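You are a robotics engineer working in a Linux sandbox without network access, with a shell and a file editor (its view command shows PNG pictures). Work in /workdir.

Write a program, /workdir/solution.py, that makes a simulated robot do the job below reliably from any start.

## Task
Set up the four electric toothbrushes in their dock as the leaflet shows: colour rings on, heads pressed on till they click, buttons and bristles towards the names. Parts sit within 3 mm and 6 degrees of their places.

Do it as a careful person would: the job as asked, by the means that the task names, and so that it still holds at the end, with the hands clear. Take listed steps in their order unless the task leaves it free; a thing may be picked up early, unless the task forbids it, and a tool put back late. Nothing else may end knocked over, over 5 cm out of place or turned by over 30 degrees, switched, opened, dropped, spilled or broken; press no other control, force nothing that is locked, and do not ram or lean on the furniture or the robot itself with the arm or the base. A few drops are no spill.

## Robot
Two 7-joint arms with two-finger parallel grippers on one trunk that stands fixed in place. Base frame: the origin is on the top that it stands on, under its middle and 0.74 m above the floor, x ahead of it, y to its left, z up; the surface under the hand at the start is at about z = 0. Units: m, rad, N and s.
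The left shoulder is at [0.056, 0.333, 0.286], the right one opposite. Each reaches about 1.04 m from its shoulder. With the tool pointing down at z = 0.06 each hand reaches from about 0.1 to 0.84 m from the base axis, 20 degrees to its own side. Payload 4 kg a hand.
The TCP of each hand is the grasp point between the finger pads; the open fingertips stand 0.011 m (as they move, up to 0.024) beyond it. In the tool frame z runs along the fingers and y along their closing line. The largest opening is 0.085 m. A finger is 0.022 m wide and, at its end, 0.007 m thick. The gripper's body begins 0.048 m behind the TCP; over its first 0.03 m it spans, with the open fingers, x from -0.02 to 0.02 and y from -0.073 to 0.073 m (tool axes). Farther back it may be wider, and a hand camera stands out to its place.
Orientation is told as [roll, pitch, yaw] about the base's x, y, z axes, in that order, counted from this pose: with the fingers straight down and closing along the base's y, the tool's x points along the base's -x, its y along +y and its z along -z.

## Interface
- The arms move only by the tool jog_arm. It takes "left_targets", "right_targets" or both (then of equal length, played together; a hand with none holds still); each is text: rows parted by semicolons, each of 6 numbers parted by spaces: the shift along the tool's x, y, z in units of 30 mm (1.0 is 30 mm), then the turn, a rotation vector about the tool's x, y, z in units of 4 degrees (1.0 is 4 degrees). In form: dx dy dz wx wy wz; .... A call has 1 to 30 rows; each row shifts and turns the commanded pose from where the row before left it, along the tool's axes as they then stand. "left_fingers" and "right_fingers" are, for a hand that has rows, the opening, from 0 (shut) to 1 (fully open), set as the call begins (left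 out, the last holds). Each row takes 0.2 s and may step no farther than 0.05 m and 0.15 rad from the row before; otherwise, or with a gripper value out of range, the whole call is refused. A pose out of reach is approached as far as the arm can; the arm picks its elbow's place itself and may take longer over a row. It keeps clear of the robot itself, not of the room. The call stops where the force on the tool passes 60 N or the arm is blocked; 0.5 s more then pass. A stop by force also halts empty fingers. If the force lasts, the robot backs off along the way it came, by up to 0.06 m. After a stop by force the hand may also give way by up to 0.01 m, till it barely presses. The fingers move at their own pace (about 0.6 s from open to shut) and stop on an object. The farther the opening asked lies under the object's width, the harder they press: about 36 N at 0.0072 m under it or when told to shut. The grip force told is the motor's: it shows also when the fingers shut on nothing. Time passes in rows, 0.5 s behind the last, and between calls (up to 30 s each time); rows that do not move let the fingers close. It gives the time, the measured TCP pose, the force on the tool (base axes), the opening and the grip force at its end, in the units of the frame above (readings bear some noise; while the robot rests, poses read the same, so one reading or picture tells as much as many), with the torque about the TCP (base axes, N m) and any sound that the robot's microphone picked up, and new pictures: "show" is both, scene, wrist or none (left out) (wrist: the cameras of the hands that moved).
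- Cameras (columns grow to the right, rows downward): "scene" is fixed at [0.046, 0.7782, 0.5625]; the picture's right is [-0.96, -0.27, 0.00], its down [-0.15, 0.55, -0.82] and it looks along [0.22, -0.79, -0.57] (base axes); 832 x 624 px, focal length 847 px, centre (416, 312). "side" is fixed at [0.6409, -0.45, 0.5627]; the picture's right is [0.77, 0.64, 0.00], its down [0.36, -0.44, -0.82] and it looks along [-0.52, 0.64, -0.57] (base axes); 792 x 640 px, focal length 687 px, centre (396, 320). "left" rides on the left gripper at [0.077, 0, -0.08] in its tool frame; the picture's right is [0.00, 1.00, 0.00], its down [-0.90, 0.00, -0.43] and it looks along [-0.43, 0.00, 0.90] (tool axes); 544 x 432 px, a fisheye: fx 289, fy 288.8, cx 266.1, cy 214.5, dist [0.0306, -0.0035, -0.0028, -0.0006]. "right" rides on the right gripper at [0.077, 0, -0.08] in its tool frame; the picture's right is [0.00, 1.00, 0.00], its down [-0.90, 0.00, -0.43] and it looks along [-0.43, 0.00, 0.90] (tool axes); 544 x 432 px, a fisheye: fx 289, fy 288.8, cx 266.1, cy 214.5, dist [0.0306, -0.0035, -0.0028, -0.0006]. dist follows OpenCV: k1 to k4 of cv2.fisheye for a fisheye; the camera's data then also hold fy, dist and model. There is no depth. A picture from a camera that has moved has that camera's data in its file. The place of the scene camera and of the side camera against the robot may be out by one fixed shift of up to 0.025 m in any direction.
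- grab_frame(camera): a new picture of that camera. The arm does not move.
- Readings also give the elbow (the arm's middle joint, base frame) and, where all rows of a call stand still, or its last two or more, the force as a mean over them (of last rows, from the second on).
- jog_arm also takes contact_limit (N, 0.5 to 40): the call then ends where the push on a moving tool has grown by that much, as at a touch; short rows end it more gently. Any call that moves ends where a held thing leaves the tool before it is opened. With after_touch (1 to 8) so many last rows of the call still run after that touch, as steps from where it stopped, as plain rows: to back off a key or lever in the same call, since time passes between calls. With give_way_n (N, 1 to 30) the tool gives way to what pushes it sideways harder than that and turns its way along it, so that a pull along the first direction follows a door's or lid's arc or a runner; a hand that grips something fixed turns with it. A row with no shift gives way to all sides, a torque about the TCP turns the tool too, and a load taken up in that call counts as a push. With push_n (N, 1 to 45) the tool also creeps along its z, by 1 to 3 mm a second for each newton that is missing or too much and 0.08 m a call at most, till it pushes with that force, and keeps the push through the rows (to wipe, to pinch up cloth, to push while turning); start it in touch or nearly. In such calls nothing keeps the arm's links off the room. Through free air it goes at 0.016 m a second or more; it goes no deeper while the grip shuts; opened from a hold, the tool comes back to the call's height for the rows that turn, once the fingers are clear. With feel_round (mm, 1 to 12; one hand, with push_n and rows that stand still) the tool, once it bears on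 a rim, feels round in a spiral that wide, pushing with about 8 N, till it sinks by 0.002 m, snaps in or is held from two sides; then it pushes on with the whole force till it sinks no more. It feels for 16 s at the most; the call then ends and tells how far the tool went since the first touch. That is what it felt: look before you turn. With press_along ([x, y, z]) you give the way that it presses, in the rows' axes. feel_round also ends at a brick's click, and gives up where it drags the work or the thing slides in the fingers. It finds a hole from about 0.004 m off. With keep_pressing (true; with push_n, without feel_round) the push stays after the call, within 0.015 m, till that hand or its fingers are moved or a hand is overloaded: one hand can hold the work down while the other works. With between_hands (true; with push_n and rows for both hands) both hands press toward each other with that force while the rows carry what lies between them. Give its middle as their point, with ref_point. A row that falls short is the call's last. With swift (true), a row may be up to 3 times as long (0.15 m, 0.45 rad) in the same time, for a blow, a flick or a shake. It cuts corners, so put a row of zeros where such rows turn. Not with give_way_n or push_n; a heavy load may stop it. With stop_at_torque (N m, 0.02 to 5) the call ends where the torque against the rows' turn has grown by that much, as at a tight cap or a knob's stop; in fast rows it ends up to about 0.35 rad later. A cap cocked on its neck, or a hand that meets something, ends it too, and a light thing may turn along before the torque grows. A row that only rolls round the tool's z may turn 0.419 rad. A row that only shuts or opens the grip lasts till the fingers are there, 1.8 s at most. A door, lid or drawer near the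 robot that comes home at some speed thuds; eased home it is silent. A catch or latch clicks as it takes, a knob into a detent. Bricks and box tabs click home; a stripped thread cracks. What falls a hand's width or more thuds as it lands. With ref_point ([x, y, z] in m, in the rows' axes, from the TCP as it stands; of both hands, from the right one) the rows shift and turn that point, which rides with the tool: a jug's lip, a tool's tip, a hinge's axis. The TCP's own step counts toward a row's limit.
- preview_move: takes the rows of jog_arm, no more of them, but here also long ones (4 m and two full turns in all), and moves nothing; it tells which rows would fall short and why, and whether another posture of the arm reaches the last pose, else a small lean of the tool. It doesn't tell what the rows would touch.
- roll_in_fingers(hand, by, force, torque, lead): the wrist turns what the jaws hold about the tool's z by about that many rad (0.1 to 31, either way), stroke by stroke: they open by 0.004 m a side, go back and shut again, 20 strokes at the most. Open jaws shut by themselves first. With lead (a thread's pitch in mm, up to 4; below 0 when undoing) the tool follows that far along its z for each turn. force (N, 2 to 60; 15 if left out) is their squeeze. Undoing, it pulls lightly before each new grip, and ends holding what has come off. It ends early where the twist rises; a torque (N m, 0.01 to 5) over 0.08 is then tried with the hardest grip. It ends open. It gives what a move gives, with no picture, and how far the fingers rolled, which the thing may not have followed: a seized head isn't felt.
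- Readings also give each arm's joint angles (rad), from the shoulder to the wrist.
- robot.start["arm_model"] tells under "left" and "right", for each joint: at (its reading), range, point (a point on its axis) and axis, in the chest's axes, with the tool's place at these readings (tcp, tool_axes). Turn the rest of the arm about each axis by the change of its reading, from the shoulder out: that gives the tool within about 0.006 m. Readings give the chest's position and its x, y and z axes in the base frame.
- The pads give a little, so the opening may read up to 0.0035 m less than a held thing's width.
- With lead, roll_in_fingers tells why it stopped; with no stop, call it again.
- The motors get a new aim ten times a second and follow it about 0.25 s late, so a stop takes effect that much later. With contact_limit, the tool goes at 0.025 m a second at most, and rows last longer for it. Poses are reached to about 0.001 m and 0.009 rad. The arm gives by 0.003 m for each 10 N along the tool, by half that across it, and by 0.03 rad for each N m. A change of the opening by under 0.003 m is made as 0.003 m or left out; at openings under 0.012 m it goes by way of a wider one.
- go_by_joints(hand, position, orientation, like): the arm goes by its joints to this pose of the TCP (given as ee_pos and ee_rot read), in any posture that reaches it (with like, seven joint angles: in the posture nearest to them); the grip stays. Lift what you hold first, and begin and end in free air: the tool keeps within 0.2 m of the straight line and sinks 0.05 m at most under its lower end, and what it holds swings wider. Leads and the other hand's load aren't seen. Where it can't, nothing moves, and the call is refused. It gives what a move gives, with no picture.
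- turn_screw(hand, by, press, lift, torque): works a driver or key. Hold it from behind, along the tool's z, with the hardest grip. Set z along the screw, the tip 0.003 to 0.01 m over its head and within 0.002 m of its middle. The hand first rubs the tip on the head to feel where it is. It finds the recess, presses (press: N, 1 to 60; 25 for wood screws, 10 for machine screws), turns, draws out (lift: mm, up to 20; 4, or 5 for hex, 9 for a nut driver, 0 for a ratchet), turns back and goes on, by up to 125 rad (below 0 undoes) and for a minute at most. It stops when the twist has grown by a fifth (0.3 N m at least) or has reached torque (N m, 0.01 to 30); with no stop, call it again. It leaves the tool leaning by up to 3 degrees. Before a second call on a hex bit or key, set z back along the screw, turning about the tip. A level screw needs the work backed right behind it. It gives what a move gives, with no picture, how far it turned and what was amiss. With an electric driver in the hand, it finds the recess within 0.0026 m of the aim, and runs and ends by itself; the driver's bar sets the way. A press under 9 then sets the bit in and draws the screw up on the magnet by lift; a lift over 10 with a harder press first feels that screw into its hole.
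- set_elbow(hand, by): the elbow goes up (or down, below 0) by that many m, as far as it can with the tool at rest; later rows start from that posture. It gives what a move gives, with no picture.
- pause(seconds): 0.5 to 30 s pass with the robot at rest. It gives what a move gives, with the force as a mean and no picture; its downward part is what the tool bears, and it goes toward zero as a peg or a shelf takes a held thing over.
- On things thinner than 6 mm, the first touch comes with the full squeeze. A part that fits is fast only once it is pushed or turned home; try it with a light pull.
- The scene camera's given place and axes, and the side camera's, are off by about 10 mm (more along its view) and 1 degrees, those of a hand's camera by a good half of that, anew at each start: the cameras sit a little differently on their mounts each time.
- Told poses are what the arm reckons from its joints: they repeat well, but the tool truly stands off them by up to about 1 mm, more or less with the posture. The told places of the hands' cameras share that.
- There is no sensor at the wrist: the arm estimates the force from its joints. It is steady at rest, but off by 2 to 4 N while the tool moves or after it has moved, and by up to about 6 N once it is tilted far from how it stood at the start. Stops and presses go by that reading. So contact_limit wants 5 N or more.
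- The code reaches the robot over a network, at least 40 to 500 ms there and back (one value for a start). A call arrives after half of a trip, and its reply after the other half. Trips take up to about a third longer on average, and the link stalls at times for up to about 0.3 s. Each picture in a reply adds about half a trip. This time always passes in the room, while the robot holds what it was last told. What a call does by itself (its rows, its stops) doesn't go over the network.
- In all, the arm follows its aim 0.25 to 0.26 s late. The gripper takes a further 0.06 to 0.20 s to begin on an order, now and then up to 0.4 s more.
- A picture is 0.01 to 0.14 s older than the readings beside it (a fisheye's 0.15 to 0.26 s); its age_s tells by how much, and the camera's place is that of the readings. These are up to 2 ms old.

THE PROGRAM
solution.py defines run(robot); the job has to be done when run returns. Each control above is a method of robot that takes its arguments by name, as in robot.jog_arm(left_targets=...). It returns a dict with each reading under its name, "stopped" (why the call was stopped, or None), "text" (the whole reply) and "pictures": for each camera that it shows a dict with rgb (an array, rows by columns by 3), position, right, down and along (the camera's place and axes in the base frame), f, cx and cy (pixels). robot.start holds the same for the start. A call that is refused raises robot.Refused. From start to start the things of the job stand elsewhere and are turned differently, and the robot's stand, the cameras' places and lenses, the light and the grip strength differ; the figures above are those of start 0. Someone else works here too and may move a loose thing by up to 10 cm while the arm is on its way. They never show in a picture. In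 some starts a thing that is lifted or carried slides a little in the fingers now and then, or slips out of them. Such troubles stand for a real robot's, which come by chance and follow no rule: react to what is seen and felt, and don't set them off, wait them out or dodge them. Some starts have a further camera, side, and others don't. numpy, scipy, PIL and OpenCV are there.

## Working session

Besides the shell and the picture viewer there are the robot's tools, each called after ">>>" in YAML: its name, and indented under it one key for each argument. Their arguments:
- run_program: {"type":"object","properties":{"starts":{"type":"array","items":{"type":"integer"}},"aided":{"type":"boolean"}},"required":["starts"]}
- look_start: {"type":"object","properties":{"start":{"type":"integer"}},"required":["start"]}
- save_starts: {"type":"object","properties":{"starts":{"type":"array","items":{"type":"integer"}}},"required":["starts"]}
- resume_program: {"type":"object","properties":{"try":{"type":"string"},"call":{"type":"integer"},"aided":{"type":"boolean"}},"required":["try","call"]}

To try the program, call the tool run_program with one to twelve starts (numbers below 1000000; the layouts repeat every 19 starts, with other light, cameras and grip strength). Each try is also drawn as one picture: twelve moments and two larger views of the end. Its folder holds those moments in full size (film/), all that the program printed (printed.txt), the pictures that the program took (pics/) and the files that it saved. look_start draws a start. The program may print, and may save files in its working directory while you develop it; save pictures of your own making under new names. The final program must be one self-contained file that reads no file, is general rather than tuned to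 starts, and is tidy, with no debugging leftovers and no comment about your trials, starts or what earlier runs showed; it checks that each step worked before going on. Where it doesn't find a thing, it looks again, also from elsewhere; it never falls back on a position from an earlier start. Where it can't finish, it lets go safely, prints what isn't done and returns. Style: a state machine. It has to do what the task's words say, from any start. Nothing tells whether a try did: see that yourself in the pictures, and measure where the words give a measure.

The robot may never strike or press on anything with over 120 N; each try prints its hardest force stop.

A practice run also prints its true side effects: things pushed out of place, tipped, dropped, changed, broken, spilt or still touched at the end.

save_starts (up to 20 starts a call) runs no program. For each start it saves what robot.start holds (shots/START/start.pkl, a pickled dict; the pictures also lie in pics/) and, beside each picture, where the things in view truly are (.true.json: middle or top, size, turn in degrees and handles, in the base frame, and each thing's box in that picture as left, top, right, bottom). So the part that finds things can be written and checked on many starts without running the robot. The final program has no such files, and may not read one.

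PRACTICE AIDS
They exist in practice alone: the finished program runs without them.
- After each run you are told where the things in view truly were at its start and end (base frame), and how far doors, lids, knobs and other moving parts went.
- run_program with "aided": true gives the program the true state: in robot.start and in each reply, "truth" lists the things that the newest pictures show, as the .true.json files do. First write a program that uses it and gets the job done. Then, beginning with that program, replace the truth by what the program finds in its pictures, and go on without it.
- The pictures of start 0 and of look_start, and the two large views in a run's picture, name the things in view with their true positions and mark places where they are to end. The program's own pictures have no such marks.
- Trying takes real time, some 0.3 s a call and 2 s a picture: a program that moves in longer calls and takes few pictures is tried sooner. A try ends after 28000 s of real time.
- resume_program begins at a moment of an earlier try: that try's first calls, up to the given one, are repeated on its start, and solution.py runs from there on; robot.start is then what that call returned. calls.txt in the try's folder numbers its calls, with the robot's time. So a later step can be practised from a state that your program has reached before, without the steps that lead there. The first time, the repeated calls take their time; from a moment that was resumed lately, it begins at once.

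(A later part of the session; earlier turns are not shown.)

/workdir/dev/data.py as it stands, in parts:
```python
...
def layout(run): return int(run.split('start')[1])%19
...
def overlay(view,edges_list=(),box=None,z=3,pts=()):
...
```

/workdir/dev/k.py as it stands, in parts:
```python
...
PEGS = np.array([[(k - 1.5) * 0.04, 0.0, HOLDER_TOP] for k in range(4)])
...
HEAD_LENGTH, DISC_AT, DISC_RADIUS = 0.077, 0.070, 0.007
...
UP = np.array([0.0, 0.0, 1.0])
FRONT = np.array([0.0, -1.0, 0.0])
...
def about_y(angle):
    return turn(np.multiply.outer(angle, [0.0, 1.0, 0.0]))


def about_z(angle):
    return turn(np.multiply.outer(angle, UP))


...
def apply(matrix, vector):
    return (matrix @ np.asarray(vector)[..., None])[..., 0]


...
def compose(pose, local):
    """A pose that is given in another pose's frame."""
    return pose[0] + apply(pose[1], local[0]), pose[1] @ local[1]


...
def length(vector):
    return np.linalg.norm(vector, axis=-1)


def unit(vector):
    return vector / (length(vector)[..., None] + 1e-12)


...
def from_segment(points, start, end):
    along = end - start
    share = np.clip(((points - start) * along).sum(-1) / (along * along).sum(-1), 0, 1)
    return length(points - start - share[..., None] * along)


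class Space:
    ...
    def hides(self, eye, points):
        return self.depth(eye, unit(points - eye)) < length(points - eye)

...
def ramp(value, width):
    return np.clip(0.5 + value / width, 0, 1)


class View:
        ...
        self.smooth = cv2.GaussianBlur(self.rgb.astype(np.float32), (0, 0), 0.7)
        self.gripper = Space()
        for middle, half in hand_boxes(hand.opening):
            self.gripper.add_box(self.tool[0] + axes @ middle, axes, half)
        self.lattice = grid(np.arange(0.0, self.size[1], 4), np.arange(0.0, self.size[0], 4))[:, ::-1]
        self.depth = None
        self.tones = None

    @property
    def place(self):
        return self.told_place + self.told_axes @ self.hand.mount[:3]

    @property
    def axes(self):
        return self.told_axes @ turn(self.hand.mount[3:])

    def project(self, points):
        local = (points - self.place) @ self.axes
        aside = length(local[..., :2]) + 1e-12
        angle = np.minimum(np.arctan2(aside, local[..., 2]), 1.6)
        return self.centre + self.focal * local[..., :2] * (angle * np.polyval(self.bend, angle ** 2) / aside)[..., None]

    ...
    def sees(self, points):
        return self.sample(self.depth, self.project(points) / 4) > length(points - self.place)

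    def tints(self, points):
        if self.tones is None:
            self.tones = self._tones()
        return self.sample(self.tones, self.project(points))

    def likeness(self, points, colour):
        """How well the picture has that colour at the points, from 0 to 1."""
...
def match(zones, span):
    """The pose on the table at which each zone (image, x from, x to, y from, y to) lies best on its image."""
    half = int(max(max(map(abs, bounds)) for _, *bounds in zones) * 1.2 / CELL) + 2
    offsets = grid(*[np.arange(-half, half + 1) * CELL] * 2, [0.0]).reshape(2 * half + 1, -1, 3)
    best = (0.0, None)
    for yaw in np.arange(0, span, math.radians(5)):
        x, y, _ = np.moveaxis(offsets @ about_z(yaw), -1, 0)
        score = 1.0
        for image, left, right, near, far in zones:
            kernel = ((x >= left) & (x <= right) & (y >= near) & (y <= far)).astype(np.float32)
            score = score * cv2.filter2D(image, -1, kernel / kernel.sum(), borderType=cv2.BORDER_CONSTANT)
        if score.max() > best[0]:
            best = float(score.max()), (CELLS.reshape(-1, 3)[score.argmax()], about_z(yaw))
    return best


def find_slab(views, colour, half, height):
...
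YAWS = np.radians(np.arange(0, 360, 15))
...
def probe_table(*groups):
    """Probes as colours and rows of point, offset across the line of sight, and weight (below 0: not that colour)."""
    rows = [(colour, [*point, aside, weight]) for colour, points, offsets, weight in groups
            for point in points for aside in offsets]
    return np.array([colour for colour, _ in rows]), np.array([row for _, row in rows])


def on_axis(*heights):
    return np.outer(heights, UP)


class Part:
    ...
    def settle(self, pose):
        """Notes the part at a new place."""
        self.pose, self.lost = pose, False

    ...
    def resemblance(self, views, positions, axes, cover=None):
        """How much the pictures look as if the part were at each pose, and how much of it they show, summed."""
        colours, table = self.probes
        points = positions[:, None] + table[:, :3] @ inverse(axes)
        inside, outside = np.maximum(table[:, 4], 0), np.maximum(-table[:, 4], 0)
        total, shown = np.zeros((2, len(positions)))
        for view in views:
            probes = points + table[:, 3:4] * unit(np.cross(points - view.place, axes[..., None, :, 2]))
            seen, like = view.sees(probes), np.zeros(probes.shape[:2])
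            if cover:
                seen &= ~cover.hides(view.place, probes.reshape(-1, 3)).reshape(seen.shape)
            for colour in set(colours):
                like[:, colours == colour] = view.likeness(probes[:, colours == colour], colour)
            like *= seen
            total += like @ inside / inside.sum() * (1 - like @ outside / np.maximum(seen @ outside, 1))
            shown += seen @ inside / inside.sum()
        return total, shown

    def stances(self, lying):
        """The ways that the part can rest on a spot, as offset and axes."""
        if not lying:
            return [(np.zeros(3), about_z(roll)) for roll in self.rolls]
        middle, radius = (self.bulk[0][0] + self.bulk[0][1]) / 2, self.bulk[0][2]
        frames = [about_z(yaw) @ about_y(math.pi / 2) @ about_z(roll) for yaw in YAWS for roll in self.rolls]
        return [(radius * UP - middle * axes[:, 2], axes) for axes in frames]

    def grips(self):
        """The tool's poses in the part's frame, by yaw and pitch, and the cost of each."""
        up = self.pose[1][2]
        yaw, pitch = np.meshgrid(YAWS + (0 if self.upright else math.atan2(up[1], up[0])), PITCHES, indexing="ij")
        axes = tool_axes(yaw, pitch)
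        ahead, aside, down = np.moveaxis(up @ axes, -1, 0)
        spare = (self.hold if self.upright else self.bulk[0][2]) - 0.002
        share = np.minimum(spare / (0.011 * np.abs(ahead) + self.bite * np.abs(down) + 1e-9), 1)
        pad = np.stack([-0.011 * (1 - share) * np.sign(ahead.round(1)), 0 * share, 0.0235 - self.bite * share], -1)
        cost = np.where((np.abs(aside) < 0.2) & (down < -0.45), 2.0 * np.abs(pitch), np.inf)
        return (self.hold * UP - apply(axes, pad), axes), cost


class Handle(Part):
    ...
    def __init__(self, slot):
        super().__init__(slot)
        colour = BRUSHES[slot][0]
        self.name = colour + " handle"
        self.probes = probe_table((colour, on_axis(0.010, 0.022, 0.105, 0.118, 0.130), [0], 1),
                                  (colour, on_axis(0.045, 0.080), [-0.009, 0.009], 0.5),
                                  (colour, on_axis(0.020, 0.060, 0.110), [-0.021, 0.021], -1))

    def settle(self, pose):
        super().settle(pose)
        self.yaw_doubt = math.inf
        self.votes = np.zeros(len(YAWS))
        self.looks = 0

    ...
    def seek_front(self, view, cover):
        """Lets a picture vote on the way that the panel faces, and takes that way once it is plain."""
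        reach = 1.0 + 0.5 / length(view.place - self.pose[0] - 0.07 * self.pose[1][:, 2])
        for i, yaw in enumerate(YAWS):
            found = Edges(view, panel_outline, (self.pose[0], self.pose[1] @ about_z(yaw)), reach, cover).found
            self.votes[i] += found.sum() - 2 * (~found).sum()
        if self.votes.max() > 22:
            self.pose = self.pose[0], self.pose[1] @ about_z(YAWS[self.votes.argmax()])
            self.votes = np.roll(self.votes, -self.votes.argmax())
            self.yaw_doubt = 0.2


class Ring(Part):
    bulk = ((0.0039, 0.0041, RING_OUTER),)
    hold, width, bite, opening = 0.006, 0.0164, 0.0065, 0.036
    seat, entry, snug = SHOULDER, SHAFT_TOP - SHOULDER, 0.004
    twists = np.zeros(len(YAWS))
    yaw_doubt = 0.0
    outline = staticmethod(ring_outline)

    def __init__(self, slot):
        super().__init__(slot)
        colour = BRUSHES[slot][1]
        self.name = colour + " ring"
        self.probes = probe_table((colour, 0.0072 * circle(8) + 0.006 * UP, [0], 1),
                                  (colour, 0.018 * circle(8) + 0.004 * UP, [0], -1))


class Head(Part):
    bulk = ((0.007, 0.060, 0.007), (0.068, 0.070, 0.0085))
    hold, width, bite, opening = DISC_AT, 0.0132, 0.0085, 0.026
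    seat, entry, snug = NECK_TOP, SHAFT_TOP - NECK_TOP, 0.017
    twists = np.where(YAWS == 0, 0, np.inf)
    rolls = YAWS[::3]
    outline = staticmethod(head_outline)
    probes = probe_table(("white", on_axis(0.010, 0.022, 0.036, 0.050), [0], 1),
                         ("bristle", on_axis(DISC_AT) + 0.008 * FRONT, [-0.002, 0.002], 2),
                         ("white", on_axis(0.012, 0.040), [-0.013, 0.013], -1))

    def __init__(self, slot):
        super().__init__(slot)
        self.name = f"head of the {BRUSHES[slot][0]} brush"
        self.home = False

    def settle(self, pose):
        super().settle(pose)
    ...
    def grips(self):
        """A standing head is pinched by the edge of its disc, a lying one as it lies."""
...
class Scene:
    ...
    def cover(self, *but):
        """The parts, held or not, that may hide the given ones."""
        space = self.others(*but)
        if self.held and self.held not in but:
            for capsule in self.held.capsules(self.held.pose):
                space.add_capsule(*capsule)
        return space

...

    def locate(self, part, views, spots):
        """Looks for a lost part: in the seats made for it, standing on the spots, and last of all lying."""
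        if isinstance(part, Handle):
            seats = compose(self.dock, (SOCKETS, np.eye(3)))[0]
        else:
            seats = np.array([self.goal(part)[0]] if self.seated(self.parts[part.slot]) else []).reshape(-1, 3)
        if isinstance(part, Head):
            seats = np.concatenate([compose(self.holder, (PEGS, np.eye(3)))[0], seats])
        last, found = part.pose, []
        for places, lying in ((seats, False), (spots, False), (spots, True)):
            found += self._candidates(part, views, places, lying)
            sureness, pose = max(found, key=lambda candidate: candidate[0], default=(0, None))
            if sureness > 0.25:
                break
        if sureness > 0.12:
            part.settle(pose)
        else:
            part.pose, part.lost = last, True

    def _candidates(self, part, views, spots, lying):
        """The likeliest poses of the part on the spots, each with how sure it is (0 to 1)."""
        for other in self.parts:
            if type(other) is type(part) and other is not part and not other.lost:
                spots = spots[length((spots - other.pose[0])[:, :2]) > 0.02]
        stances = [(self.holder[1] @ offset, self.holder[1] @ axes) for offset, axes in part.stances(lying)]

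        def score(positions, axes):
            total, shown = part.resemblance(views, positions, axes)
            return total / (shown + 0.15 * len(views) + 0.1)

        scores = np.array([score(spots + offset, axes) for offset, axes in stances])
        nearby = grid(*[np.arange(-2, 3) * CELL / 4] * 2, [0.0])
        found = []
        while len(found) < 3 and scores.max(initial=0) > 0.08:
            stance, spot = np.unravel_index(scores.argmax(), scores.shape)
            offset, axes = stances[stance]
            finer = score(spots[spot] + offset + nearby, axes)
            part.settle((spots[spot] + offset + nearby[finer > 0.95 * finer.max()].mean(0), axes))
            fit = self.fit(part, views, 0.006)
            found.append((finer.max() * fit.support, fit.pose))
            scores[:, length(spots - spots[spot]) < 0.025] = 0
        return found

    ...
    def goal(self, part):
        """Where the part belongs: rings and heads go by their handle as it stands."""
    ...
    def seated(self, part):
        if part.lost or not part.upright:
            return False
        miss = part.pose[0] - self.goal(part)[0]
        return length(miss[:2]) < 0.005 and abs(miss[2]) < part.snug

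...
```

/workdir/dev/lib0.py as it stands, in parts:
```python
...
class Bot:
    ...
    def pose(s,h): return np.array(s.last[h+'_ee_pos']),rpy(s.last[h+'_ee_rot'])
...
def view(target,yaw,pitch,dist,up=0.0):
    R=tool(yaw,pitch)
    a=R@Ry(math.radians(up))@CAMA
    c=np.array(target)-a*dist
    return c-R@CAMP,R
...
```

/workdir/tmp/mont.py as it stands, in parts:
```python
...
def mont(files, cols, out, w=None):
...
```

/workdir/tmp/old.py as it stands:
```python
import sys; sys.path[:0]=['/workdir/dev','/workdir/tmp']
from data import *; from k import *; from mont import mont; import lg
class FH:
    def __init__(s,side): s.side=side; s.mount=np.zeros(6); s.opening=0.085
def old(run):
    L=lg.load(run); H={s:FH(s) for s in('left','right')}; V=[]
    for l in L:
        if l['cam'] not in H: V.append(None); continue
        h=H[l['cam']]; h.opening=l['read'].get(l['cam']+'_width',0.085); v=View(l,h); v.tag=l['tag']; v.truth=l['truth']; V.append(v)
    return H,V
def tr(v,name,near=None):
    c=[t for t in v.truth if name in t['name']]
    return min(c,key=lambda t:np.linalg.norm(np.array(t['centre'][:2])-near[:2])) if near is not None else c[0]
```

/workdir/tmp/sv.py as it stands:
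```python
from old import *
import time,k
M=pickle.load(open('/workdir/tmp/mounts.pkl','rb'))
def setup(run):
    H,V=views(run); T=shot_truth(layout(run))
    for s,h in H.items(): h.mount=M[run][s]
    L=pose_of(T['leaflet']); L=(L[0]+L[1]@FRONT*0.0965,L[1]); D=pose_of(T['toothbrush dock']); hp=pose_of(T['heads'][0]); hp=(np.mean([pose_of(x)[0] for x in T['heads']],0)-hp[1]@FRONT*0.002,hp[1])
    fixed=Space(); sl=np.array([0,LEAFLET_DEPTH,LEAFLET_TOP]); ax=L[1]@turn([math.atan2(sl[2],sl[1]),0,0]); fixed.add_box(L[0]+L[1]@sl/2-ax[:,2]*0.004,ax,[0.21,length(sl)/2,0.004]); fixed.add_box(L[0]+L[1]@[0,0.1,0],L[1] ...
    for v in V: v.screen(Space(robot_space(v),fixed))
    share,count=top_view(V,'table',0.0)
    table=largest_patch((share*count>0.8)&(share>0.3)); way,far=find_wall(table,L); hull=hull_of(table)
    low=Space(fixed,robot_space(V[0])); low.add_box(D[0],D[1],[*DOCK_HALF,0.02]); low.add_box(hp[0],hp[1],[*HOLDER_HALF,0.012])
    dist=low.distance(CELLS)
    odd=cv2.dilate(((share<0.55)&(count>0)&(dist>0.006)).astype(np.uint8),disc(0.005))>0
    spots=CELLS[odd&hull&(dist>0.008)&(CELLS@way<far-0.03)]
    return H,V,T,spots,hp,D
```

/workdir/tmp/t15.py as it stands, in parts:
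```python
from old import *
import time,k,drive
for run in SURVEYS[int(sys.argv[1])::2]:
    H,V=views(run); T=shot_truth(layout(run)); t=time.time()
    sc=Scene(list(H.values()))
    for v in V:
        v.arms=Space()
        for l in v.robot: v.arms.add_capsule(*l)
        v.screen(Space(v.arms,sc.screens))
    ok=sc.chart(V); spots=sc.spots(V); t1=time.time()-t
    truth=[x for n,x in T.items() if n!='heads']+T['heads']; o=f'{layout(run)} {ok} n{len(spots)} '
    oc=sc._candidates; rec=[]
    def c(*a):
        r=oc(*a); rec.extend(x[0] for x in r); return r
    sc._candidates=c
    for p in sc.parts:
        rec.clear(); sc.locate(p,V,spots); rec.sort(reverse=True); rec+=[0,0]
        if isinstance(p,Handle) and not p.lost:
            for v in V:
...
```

```bash
cd /workdir && python3 - <<'E'
s=open('src/g_parts.py').read()
a=s.index('        reach = 1.0 + 0.5 / length'); b=s.index('class Ring(Part)')
s=s[:a]+'''        spokes = apply(self.pose[1] @ about_z(np.radians(np.arange(0, 360, 5))), FRONT)
        points = self.pose[0] + 0.0135 * spokes[:, None] + np.outer([0.068, 0.076, 0.106, 0.110], self.pose[1][:, 2])
        sight = view.place - points[:, 1]
        head_on = (unit(sight) * spokes).sum(1)
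        hidden = cover.hides(view.place, points.reshape(-1, 3)).reshape(points.shape[:2]) | ~view.sees(points)
        weight = ~hidden.any(1) * (head_on > 0.45 * head_on.max()) * np.clip(0.5 * head_on / length(sight), 0, 1) ** 2
        inside, above = (view.tints(points[:, pair]).mean(1) for pair in ([0, 1], [2, 3]))
        contrast = length((inside - above) * self.telltale)
        self.votes += ndimage.convolve1d(weight * (2 * ramp(contrast - 0.35, 0.2) - 1), np.ones(15), mode="wrap")[::3]
        if self.votes.max() > 4:
            self.pose = self.pose[0], self.pose[1] @ about_z(YAWS[self.votes.argmax()])
            self.yaw_doubt = 0.2


'''+s[b:]
s=s.replace('''        self.name = colour + " handle"
''','''        self.name = colour + " handle"
        self.telltale = (0, 0, 1) if colour in ("black", "white") else (1.5, 1.5, 0)
''')
s=s.replace('''        middle, radius = (self.bulk[0][0] + self.bulk[0][1]) / 2, self.bulk[0][2]
        frames = [about_z(yaw) @ about_y(math.pi / 2) @ about_z(roll) for yaw in YAWS for roll in self.rolls]
        return [(radius * UP - middle * axes[:, 2], axes) for axes in frames]''','''        frames = [about_z(yaw) @ about_y(math.pi / 2) @ about_z(roll) for yaw in YAWS for roll in self.rolls[::2]]
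        return [(self.radius * UP - self.probes[1][0, 2] * axes[:, 2], axes) for axes in frames]''')
s=s.replace("(self.hold if self.upright else self.bulk[0][2])","(self.hold if self.upright else self.radius)")
s=s.replace('''    @property
    def upright(self):''','''    @property
    def radius(self):
        return self.bulk[0][2]

    @property
    def upright(self):''')
s=s.replace("on_axis(0.010, 0.022, 0.105, 0.118, 0.130)","on_axis(0.118, 0.130, 0.105, 0.022, 0.010)")
s=s.replace("The ways that the part can rest on a spot, as offset and axes.","The ways that the part can rest on a spot, as offset and axes; lying, its first probe is over the spot.")
open('src/g_parts.py','w').write(s)
s=open('src/h_scene.py').read()
s=s.replace('''        for places, lying in ((seats, False), (spots, False), (spots, True)):
''','''        for places, lying in ((seats, False), (spots, False), (spots, True))[:2 if last is None else 3]:
''')
s=s.replace('''        stances = [(self.holder''','''        if lying:
            points = spots + part.radius * UP
            like = sum(view.likeness(points, part.probes[0][0]) * view.sees(points) for view in views)
            spots = spots[np.argsort(-like)[:min(500, (like > 0.4).sum())]]
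        stances = [(self.holder''')
open('src/h_scene.py','w').write(s)
E
cat src/*.py > dev/k.py; cd tmp; cat > t16.py <<'E'
from sv import *
ims=[]
for run in [r for r in SURVEYS if layout(r) in (13,3,2)]:
    H,V,T,spots,hp,D=setup(run)
    P=hp[0]+PEGS@hp[1].T
    vs=sorted(V,key=lambda v:-v.sees(P+0.04*UP).sum()/length(v.place-hp[0]))[:4]
    h=Head(0)
    for v in vs:
        px=v.project(np.concatenate([P,P+0.08*UP])); lo=np.maximum(px.min(0)-12,0).astype(int); hi=np.minimum(px.max(0)+12,v.size).astype(int)
        ims.append(overlay(v,(),(*lo,*hi),4))
        pts=P[:,None]+h.probes[1][:6,:3]@hp[1].T
        print(layout(run),h.resemblance([v],P,hp[1])[0].round(2),v.tints(pts[:,:4]).mean((0,1)).round(2),v.tints(pts[:,4:]).mean((0,1)).round(2))
mont(ims,4,'/workdir/tmp/a.png')
E
python3 t16.py
```

```text
2 [0.88 0.69 0.6  0.25] [-0.06  0.01  0.82] [-0.35  0.15  0.51]
2 [0.71 0.76 0.58 0.44] [-0.05  0.04  0.81] [-0.24  0.14  0.63]
2 [0.81 0.79 0.78 0.34] [-0.02 -0.01  0.64] [-0.24  0.13  0.49]
2 [0.44 0.36 0.35 0.27] [-0.04  0.01  0.83] [-0.16  0.09  0.6 ]
3 [0.21 0.77 0.71 0.58] [-0.02  0.07  0.73] [-0.45  0.17  0.35]
3 [0.17 0.46 0.59 0.53] [-0.03  0.04  0.63] [-0.2   0.1   0.46]
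3 [0.   0.43 0.5  0.24] [-0.03  0.09  0.78] [-0.31  0.14  0.5 ]
3 [0.43 0.33 0.22 0.04] [0.01 0.03 0.69] [-0.31  0.16  0.52]
13 [0. 0. 0. 0.] [-0.06  0.07  0.9 ] [-0.33  0.14  0.46]
13 [0.   0.   0.   0.14] [-0.02  0.04  0.81] [-0.27  0.14  0.73]
13 [0.03 0.13 0.25 0.5 ] [-0.03  0.04  0.85] [-0.38  0.17  0.57]
13 [0.22 0.25 0.25 0.5 ] [-0.04  0.04  0.8 ] [-0.31  0.15  0.67]
```

View /workdir/tmp/a.png

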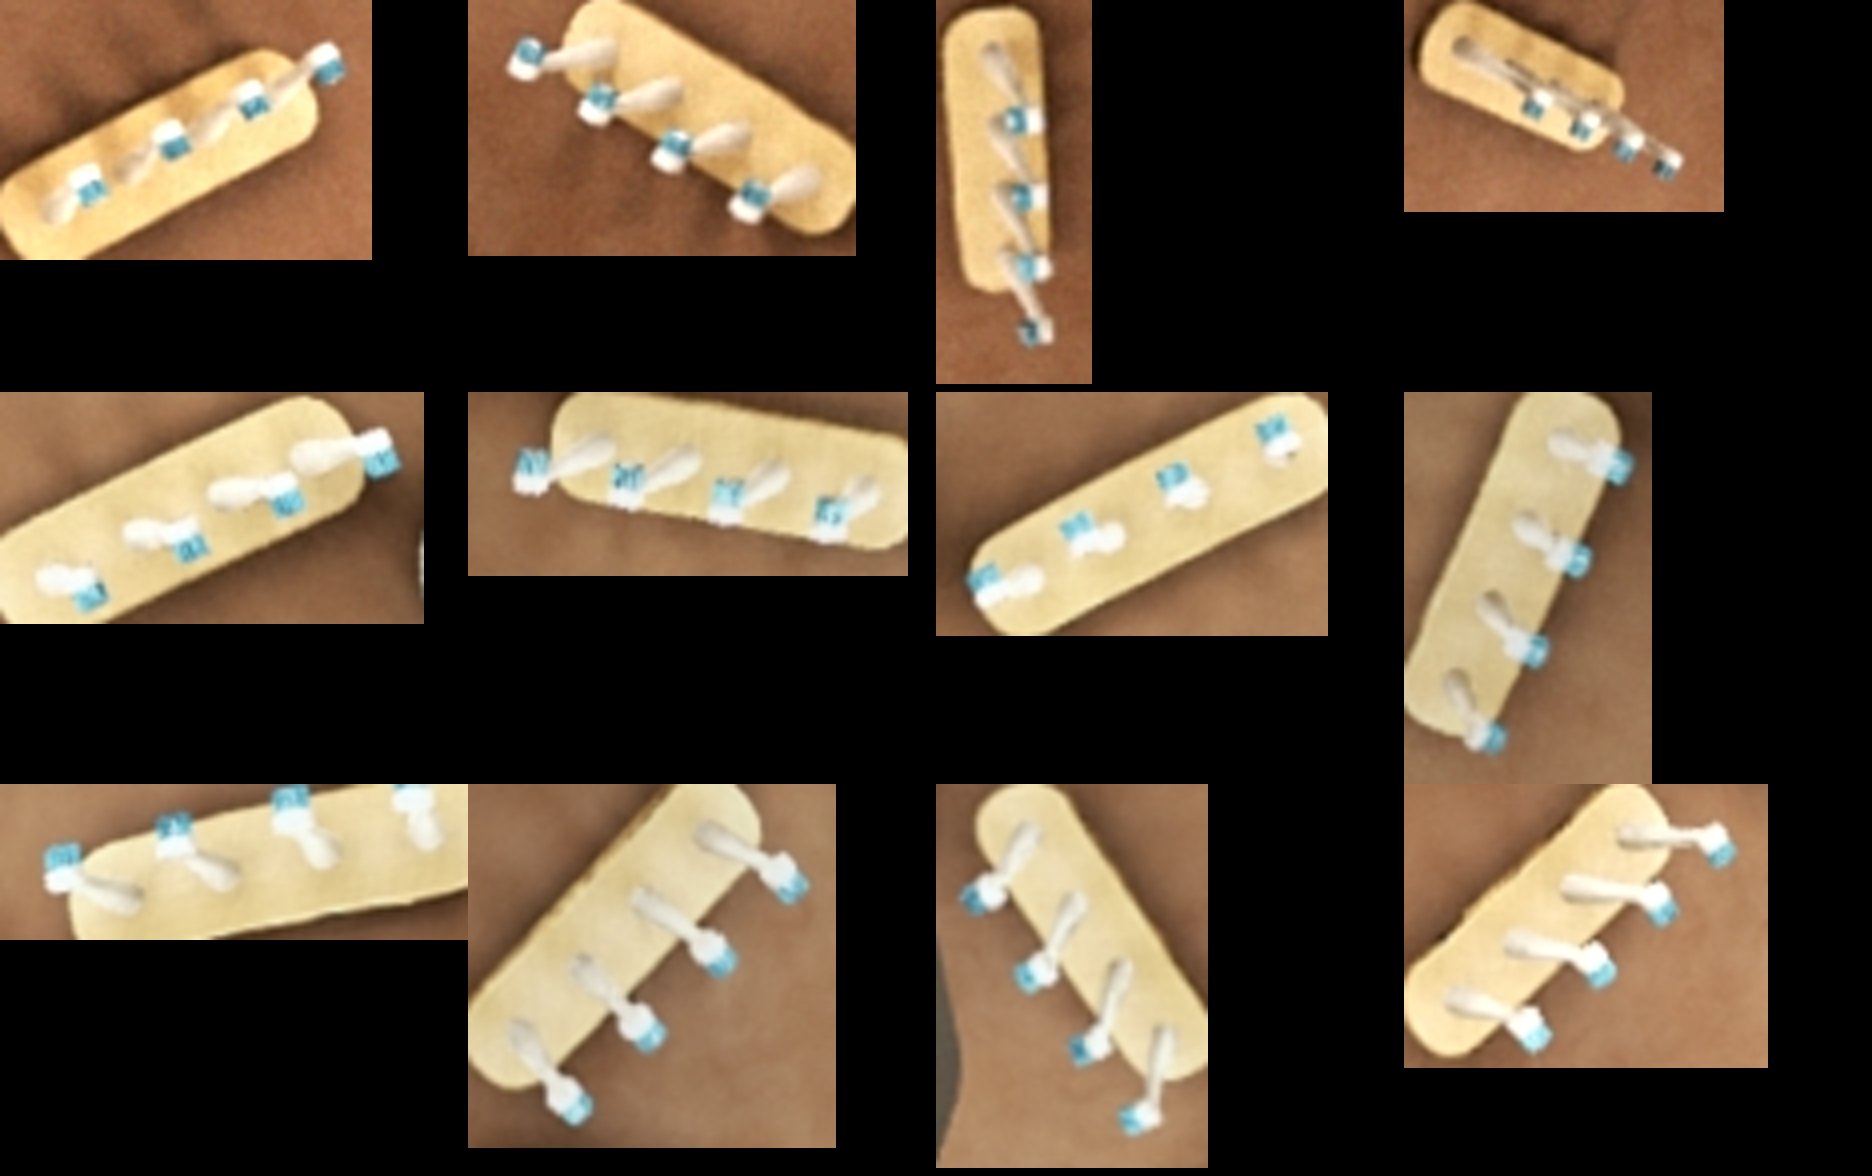

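```bash
cd /workdir && python3 - <<'E'
s=open('src/g_parts.py').read()
s=s.replace('''    probes = probe_table(("white", on_axis(0.010, 0.022, 0.036, 0.050), [0], 1),
                         ("bristle", on_axis(DISC_AT) + 0.008 * FRONT, [-0.002, 0.002], 2),
                         ("white", on_axis(0.012, 0.040), [-0.013, 0.013], -1))''','''    probes = probe_table(("bristle", on_axis(DISC_AT + 0.001) + 0.008 * FRONT, [-0.002, 0.002], 2),
                         ("white", on_axis(0.012, 0.030, 0.050), [0], 0.2),
                         ("bristle", on_axis(DISC_AT) - 0.003 * FRONT, [-0.018, 0.018], -1))''')
s=s.replace("(self.radius * UP - self.probes[1][0, 2] * axes[:, 2], axes)","(self.radius * UP - axes @ self.probes[1][0, :3] * (1, 1, 0), axes)")
open('src/g_parts.py','w').write(s)
E
cat src/*.py > dev/k.py; cd tmp; export OPENBLAS_NUM_THREADS=1; (python3 t15.py 0 > o1.txt 2>&1 &); python3 t15.py 1 > o2.txt 2>&1; sleep 25; cat o1.txt o2.txt | sed -E 's/Ri0.*Ri3[^ ]* //; s/\(-?[0-9]+,-?[0-9]+,-?[0-9]+,/(/g'
```

```text
0 True n5135 Ha0(4°).28/.11d3 Ha1(-138°).54/.11dinf Ha2(-5°).52/.10d2 Ha3(-2°).60/.13d2 He0(-2°).61/.60 He1(-0°).61/.60 He2(-2°).59/.56 He3(-1°).56/.00  8 15s
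2 True n4831 Ha0(150°).24/.06dinf Ha1(-156°).54/.13dinf Ha2(96°).52/.10dinf Ha3(-166°).53/.13dinf He0(-60°).42/.42 He1(-54°).42/.41 He2(-52°).41/.38 He3(-54°).38/.00  8 15s
4 True n6007 Ha0(85°).31/.14d3 Ha1(-150°).61/.14dinf Ha2(-172°).62/.15dinf Ha3(-162°).64/.21dinf He0(5°).63/.58 He1(7°).61/.56 He2(2°).56/.56 He3(6°).56/.00  9 17s
6 True n7715 Ha0(-154°).27/.06dinf Ha1(-121°).56/.10dinf Ha2(140°).63/.10dinf Ha3(-177°).64/.07dinf He0(2°).46/.41 He1(3°).41/.36 He2(7°).36/.32 He3(1°).32/.00  9 17s
8 True n5226 Ha0(133°).40/.04dinf Ha1(-133°).60/.11dinf Ha2(173°).70/.15dinf Ha3(-154°).68/.09dinf He0(9°).54/.50 He1(7°).52/.51 He2(6°).55/.39 He3(-47°).39/.00  8 15s
10 True n6068 Ha0(4°).34/.13d2 Ha1(165°).56/.23dinf Ha2(151°).55/.15dinf Ha3(-166°).43/.10dinf He0(1°).50/.46 He1(-5°).50/.46 He2(-1°).46/.40 He3(3°).41/.00  8 16s
12 True n5105 Ha0(2°).25/.07d2 Ha1(-104°).58/.09dinf Ha2(157°).63/.12dinf Ha3(-169°).55/.08dinf He0(4°).41/.39 He1(6°).39/.37 He2(3°).37/.37 He3(2°).37/.00  9 16s
14 True n7396 Ha0(121°).19/.04dinf Ha1(158°).61/.13dinf Ha2(126°).37/.07dinf Ha3(-170°).64/.12dinf He0(-53°).50/.49 He1(-54°).47/.44 He2(2°).45/.41 He3(-50°).41/.00  8 16s
1 True n5464 Ha0(-171°).30/.10dinf Ha1(-160°).60/.11dinf Ha2(-1°).61/.14d2 Ha3(168°).46/.14dinf He0(1°).59/.58 He1(5°).59/.58 He2(-1°).58/.53 He3(-2°).54/.00  9 16s
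3 True n6120 Ha0(158°).31/.12dinf Ha1(-169°).54/.11dinf Ha2(-2°).50/.10d2 Ha3(147°).56/.19dinf He0(2°).56/.54 He1(-1°).55/.49 He2(1°).51/.45 He3(2°).47/.00  8 16s
5 True n7284 Ha0(113°).28/.15dinf Ha1(-173°).56/.16dinf Ha2(143°).50/.18dinf Ha3(-171°).50/.30dinf He0(-3°).61/.55 He1(-1°).55/.47 He2(10°).47/.47 He3(-1°).48/.00  8 16s
7 True n8625 Ha0(46°).20/.08d3 Ha1(-137°).61/.15dinf Ha2(167°).38/.11dinf Ha3(-156°).58/.19dinf He0(2°).57/.56 He1(5°).57/.55 He2(1°).55/.53 He3(-9°).54/.00  9 18s
9 True n5712 Ha0(177°).23/.05dinf Ha1(-150°).50/.13dinf Ha2(117°).53/.08dinf Ha3(-163°).51/.09dinf He0(4°).48/.46 He1(0°).49/.49 He2(4°).49/.45 He3(5°).48/.00  8 15s
11 True n7005 Ha0(-169°).38/.08dinf Ha1(-139°).55/.13dinf Ha2(150°).61/.09dinf Ha3(-167°).45/.14dinf He0(2°).58/.54 He1(-3°).58/.55 He2(3°).56/.54 He3(-1°).54/.00  8 16s
13 True n5400 Ha0(-179°).36/.08dinf Ha1(-168°).66/.08dinf Ha2(127°).57/.09dinf Ha3(-154°).54/.08dinf He0(2°).62/.59 He1(-6°).59/.59 He2(-1°).59/.57 He3(1°).57/.00  8 17s
```

```bash
cd /workdir && python3 - <<'E'
s=open('src/g_parts.py').read()
s=s.replace('''    probes = probe_table(("bristle", on_axis(DISC_AT + 0.001) + 0.008 * FRONT, [-0.002, 0.002], 2),
                         ("white", on_axis(0.012, 0.030, 0.050), [0], 0.2),''','''    probes = probe_table(("bristle", on_axis(DISC_AT + 0.001) + 0.008 * FRONT, [-0.002, 0.002], 2),
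                         ("white", on_axis(DISC_AT + 0.003), [-0.002, 0.002], 1),
                         ("white", on_axis(0.025, 0.050), [0], 0.5),''')
a=s.index('            for colour in set(colours):'); b=s.index('        return total, shown')
s=s[:a]+'''            score = 1.0
            for colour in set(colours):
                mine = colours == colour
                like[:, mine] = view.likeness(probes[:, mine], colour) * seen[:, mine]
                score = score * (like @ (inside * mine)) / (seen @ (inside * mine) + 1e-6)
            share = seen @ inside / inside.sum()
            total += share * score * (1 - like @ outside / np.maximum(seen @ outside, 1))
            shown += share
'''+s[b:]
s=s.replace('''        self.votes += ndimage.convolve1d(weight * (2 * ramp(contrast - 0.35, 0.2) - 1), np.ones(15), mode="wrap")[::3]
        if self.votes.max() > 4:
''','''        votes = ndimage.convolve1d(weight * (2 * ramp(contrast - 0.35, 0.2) - 1), np.ones(15), mode="wrap")[::3]
        self.votes += votes
        if votes[self.votes.argmax()] > 3 and length(sight).min() < 0.38:
''')
a=s.index('    def stances(self, lying):'); b=s.index('    def grips(self):')
s=s[:a]+'''    def standing(self):
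        """The ways that the part can stand on a spot, as offset and axes."""
        return [(np.zeros(3), about_z(roll)) for roll in self.rolls]

    def lying(self):
        """The ways that the part can lie with its first probe over a spot."""
        frames = [about_z(yaw) @ about_y(math.pi / 2) @ about_z(roll) for yaw in YAWS for roll in self.rolls[::2]]
        return [(self.radius * UP - axes @ self.probes[1][0, :3] * (1, 1, 0), axes) for axes in frames]

'''+s[b:]
open('src/g_parts.py','w').write(s)
s=open('src/h_scene.py').read()
a=s.index('    def locate(self'); b=s.index('        def score(positions')
s=s[:a]+'''    def locate(self, part, views, spots):
        """Looks for a lost part in the seats made for it, then standing on the spots, and last of all lying."""
        last, found = part.pose, []
        for places, stances in self._haunts(part, views, spots):
            found += self._candidates(part, views, places, stances)
            sureness, pose = max(found, key=lambda candidate: candidate[0], default=(0, None))
            if sureness > 0.25:
                break
        if sureness > 0.12:
            part.settle(pose)
        else:
            part.pose, part.lost = last, True

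    def _haunts(self, part, views, spots):
        """Where and how the part may be, as places and stances, the likeliest first."""
        seen_before = part.pose is not None
        if isinstance(part, Head):
            yield compose(self.holder, (PEGS, np.eye(3)))[0], [(0, self.holder[1] @ about_z(a)) for a in (0, math.pi)]
        if isinstance(part, Handle) or self.seated(self.parts[part.slot]):
            yield self.goal(part)[0][None], [(0, self.dock[1])]
        yield spots, part.standing()
        if seen_before:
            points = spots + part.radius * UP
            like = sum(view.likeness(points, part.probes[0][0]) * view.sees(points) for view in views)
            yield spots[np.argsort(-like)[:min(500, (like > 0.4).sum())]], part.lying()

    def _candidates(self, part, views, spots, stances):
        """The likeliest poses of the part on the spots, each with how sure it is (0 to 1)."""
        for other in self.parts:
            if type(other) is type(part) and other is not part and not other.lost:
                spots = spots[from_segment(spots, other.pose[0], other.pose[0] + other.hold * other.pose[1][:, 2]) > 0.02]

'''+s[b:]
open('src/h_scene.py','w').write(s)
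E
cat src/*.py > dev/k.py; cd tmp; export OPENBLAS_NUM_THREADS=1; (python3 t15.py 0 > o1.txt 2>&1 &); python3 t15.py 1 > o2.txt 2>&1; sleep 20; cat o1.txt o2.txt | sed -E 's/Ri0.*Ri3[^ ]* //; s/\(-?[0-9]+,-?[0-9]+,-?[0-9]+,/(/g; s/\([-0-9°]+\)([^ ]*dinf)/\1/g'
```

```text
0 True n5135 Ha0.29/.12dinf Ha1.53/.10dinf Ha2.53/.10dinf Ha3.59/.12dinf He0(-2°).61/.61 He1(0°).61/.60 He2(-2°).59/.54 He3(-1°).54/.00  9 16s
2 True n4831 Ha0.25/.06dinf Ha1.54/.14dinf Ha2.52/.10dinf Ha3.54/.13dinf He0(1°).44/.40 He1(1°).43/.42 He2(4°).43/.39 He3(-1°).40/.00  9 16s
4 True n6007 Ha0.32/.14dinf Ha1.60/.14dinf Ha2.62/.15dinf Ha3.64/.21dinf He0(5°).57/.51 He1(7°).51/.47 He2(2°).47/.46 He3(6°).46/.00  9 16s
6 True n7715 Ha0.26/.06dinf Ha1.57/.10dinf Ha2.63/.10dinf Ha3.64/.07dinf He0(1°).42/.39 He1(1°).39/.32 He2(5°).32/.28 He3(1°).28/.00  9 18s
8 True n5226 Ha0.39/.04dinf Ha1.61/.11dinf Ha2.71/.15dinf Ha3.67/.09dinf He0(10°).51/.49 He1(5°).50/.48 He2(6°).48/.46 He3(6°).46/.00  9 15s
10 True n6068 Ha0.34/.13dinf Ha1.56/.24dinf Ha2.55/.16dinf Ha3.41/.10dinf He0(0°).46/.43 He1(-6°).46/.44 He2(0°).44/.37 He3(2°).38/.00  7 14s
12 True n5105 Ha0.17/.07dinf Ha1.58/.10dinf Ha2.63/.11dinf Ha3.55/.06dinf He0(4°).37/.34 He1(6°).34/.33 He2(3°).33/.31 He3(2°).31/.00  8 15s
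14 True n7396 Ha0.19/.04dinf Ha1.61/.13dinf Ha2.38/.07dinf Ha3.65/.12dinf He0(-4°).55/.52 He1(-3°).54/.44 He2(5°).45/.41 He3(-0°).43/.00  9 17s
1 True n5464 Ha0.30/.10dinf Ha1.59/.11dinf Ha2.60/.14dinf Ha3.47/.15dinf He0(-1°).58/.58 He1(5°).59/.56 He2(-1°).56/.53 He3(-2°).54/.00  9 15s
3 True n6120 Ha0.31/.11dinf Ha1.55/.11dinf Ha2.50/.10dinf Ha3.57/.19dinf He0(4°).55/.52 He1(-2°).53/.48 He2(1°).50/.44 He3(1°).45/.00  8 16s
5 True n7284 Ha0.28/.16dinf Ha1.56/.15dinf Ha2.50/.19dinf Ha3.50/.31dinf He0(-4°).61/.54 He1(-1°).54/.46 He2(10°).46/.46 He3(-1°).47/.00  8 17s
7 True n8625 Ha0.20/.08dinf Ha1.60/.15dinf Ha2.38/.11dinf Ha3.58/.19dinf He0(1°).57/.56 He1(4°).55/.53 He2(-0°).53/.52 He3(-9°).54/.00  9 18s
9 True n5712 Ha0.23/.05dinf Ha1.51/.13dinf Ha2.53/.08dinf Ha3.52/.09dinf He0(5°).46/.46 He1(4°).48/.47 He2(0°).47/.45 He3(3°).45/.00  9 15s
11 True n7005 Ha0.38/.08dinf Ha1.56/.13dinf Ha2.61/.09dinf Ha3.45/.14dinf He0(2°).58/.54 He1(-2°).57/.54 He2(4°).55/.54 He3(-1°).54/.00  7 15s
13 True n5400 Ha0.36/.08dinf Ha1.66/.08dinf Ha2.56/.09dinf Ha3.54/.10dinf He0(2°).59/.58 He1(-6°).58/.55 He2(-1°).54/.54 He3(1°).54/.00  8 16s
```

>>> run_program:
  starts: [9,2]
  aided: true

```text
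start 9: the program ran to its end; ended at 341 s after 129 calls; force stops 0; side effects: none; picture: runs/012_start9/film.png
truly, at the start (base frame, m): toothbrush dock middle [0.318, -0.093, 0.017], turned 30.0 degrees; black toothbrush handle middle [0.114, 0.137, 0.085], turned -86.0 degrees; red brush ring middle [0.163, -0.258, 0.004], turned 88.0 degrees; white toothbrush handle middle [0.328, 0.15, 0.085], turned -119.0 degrees; purple brush ring middle [0.224, 0.109, 0.004], turned 168.0 degrees; pink toothbrush handle middle [0.107, 0.082, 0.085], turned -26.0 degrees; yellow brush ring middle [0.4, -0.225, 0.004], turned 132.0 degrees; green toothbrush handle middle [0.224, 0.205, 0.085], turned -106.0 degrees; blue brush ring middle [0.352, -0.308, 0.004], turned -89.0 degrees; fresh brush head middle [0.288, -0.241, 0.05], turned -89.0 degrees; fresh brush head middle [0.289, -0.281, 0.05], turned -89.0 degrees; fresh brush head middle [0.289, -0.321, 0.05], turned -89.0 degrees; fresh brush head middle [0.29, -0.361, 0.05], turned -89.0 degrees; leaflet middle [0.582, -0.132, 0.133], turned -86.0 degrees; snake plant middle [0.645, -0.59, 0.25], turned -90.0 degrees; tenth socket switch middle [0.809, -0.485, 0.287], turned to 7.0 degrees (shut -7.0, open 7.0)
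truly, at the end (base frame, m): toothbrush dock middle [0.318, -0.093, 0.017], turned 30.0 degrees; black toothbrush handle middle [0.236, -0.131, 0.105], turned 26.0 degrees; red brush ring middle [0.163, -0.258, 0.004], turned 88.0 degrees; white toothbrush handle middle [0.288, -0.102, 0.105], turned 25.0 degrees; purple brush ring middle [0.224, 0.109, 0.004], turned 168.0 degrees; pink toothbrush handle middle [0.341, -0.071, 0.105], turned 29.0 degrees; yellow brush ring middle [0.4, -0.225, 0.004], turned 132.0 degrees; green toothbrush handle middle [0.392, -0.041, 0.105], turned 31.0 degrees; blue brush ring middle [0.352, -0.308, 0.004], turned -89.0 degrees; fresh brush head middle [0.288, -0.241, 0.05], turned -89.0 degrees; fresh brush head middle [0.289, -0.281, 0.05], turned -89.0 degrees; fresh brush head middle [0.289, -0.321, 0.05], turned -89.0 degrees; fresh brush head middle [0.29, -0.361, 0.05], turned -89.0 degrees
truly, parts that move: tenth socket switch turns from -7 (shut) to 7 (open) degrees: 7 at the start, 7 to 7 on the way, 7 at the end; ninth socket switch turns from -7 (shut) to 7 (open) degrees: -7 at the start, -7 to -7 on the way, -7 at the end
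#81 Trouble in INSPECT: no place to look from
#82 Trouble in INSPECT: no place to look from
#83 Trouble in INSPECT: no place to look from
#84 Trouble in INSPECT: no place to look from
Not done: black handle, white handle, pink handle, green handle, red ring, purple ring, yellow ring, blue ring, head of the black brush, head of the white brush, head of the pink brush, head of the green brush
298s cpu 28 calls 129

start 2: the program ran to its end; ended at 596 s after 270 calls; force stops 0; side effects: none; picture: runs/012_start2/film.png
truly, at the start (base frame, m): toothbrush dock middle [0.35, -0.286, 0.017], turned -45.0 degrees; black toothbrush handle middle [0.327, -0.13, 0.085], turned -29.0 degrees; red brush ring middle [0.434, -0.241, 0.004], turned 143.0 degrees; white toothbrush handle middle [0.172, -0.132, 0.085], turned -83.0 degrees; purple brush ring middle [0.26, -0.313, 0.004], turned -149.0 degrees; pink toothbrush handle middle [0.257, -0.138, 0.085], turned 25.0 degrees; yellow brush ring middle [0.381, -0.539, 0.004], turned -177.0 degrees; green toothbrush handle middle [0.247, -0.04, 0.085], turned -73.0 degrees; blue brush ring middle [0.469, -0.562, 0.004], turned -111.0 degrees; fresh brush head middle [0.495, -0.414, 0.05], turned -59.0 degrees; fresh brush head middle [0.515, -0.448, 0.05], turned -59.0 degrees; fresh brush head middle [0.536, -0.483, 0.05], turned -59.0 degrees; fresh brush head middle [0.556, -0.517, 0.05], turned -59.0 degrees; leaflet middle [0.604, -0.154, 0.133], turned -42.0 degrees; brush head holder middle [0.527, -0.465, 0.014], turned -59.0 degrees
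truly, at the end (base frame, m): toothbrush dock middle [0.35, -0.286, 0.017], turned -45.0 degrees; black toothbrush handle middle [0.292, -0.216, 0.105], turned -45.0 degrees; red brush ring middle [0.434, -0.241, 0.004], turned 143.0 degrees; white toothbrush handle middle [0.334, -0.259, 0.105], turned -50.0 degrees; purple brush ring middle [0.26, -0.313, 0.004], turned -149.0 degrees; pink toothbrush handle middle [0.378, -0.302, 0.105], turned -49.0 degrees; yellow brush ring middle [0.381, -0.539, 0.004], turned -177.0 degrees; green toothbrush handle middle [0.419, -0.344, 0.105], turned -39.0 degrees; blue brush ring middle [0.469, -0.562, 0.004], turned -111.0 degrees; fresh brush head middle [0.495, -0.414, 0.05], turned -59.0 degrees; fresh brush head middle [0.515, -0.448, 0.05], turned -59.0 degrees; fresh brush head middle [0.536, -0.483, 0.05], turned -59.0 degrees; fresh brush head middle [0.556, -0.517, 0.05], turned -59.0 degrees
#145 Trouble in GRASP: something is not where it was
#166 Trouble in GRASP: the white handle is not plain to see
#182 Trouble in GRASP: something is not where it was
#227 Trouble in GRASP: stopped in row 4 (right hand): the held thing left the tool; the commanded pose is now the measured one
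#239 Trouble in GRASP: the black handle is not plain to see
#252 Trouble in GRASP: the white handle is not plain to see
Not done: black handle, white handle, pink handle, green handle, red ring, purple ring, yellow ring, blue ring, head of the black brush, head of the white brush, head of the pink brush, head of the green brush
499s cpu 44 calls 270
```

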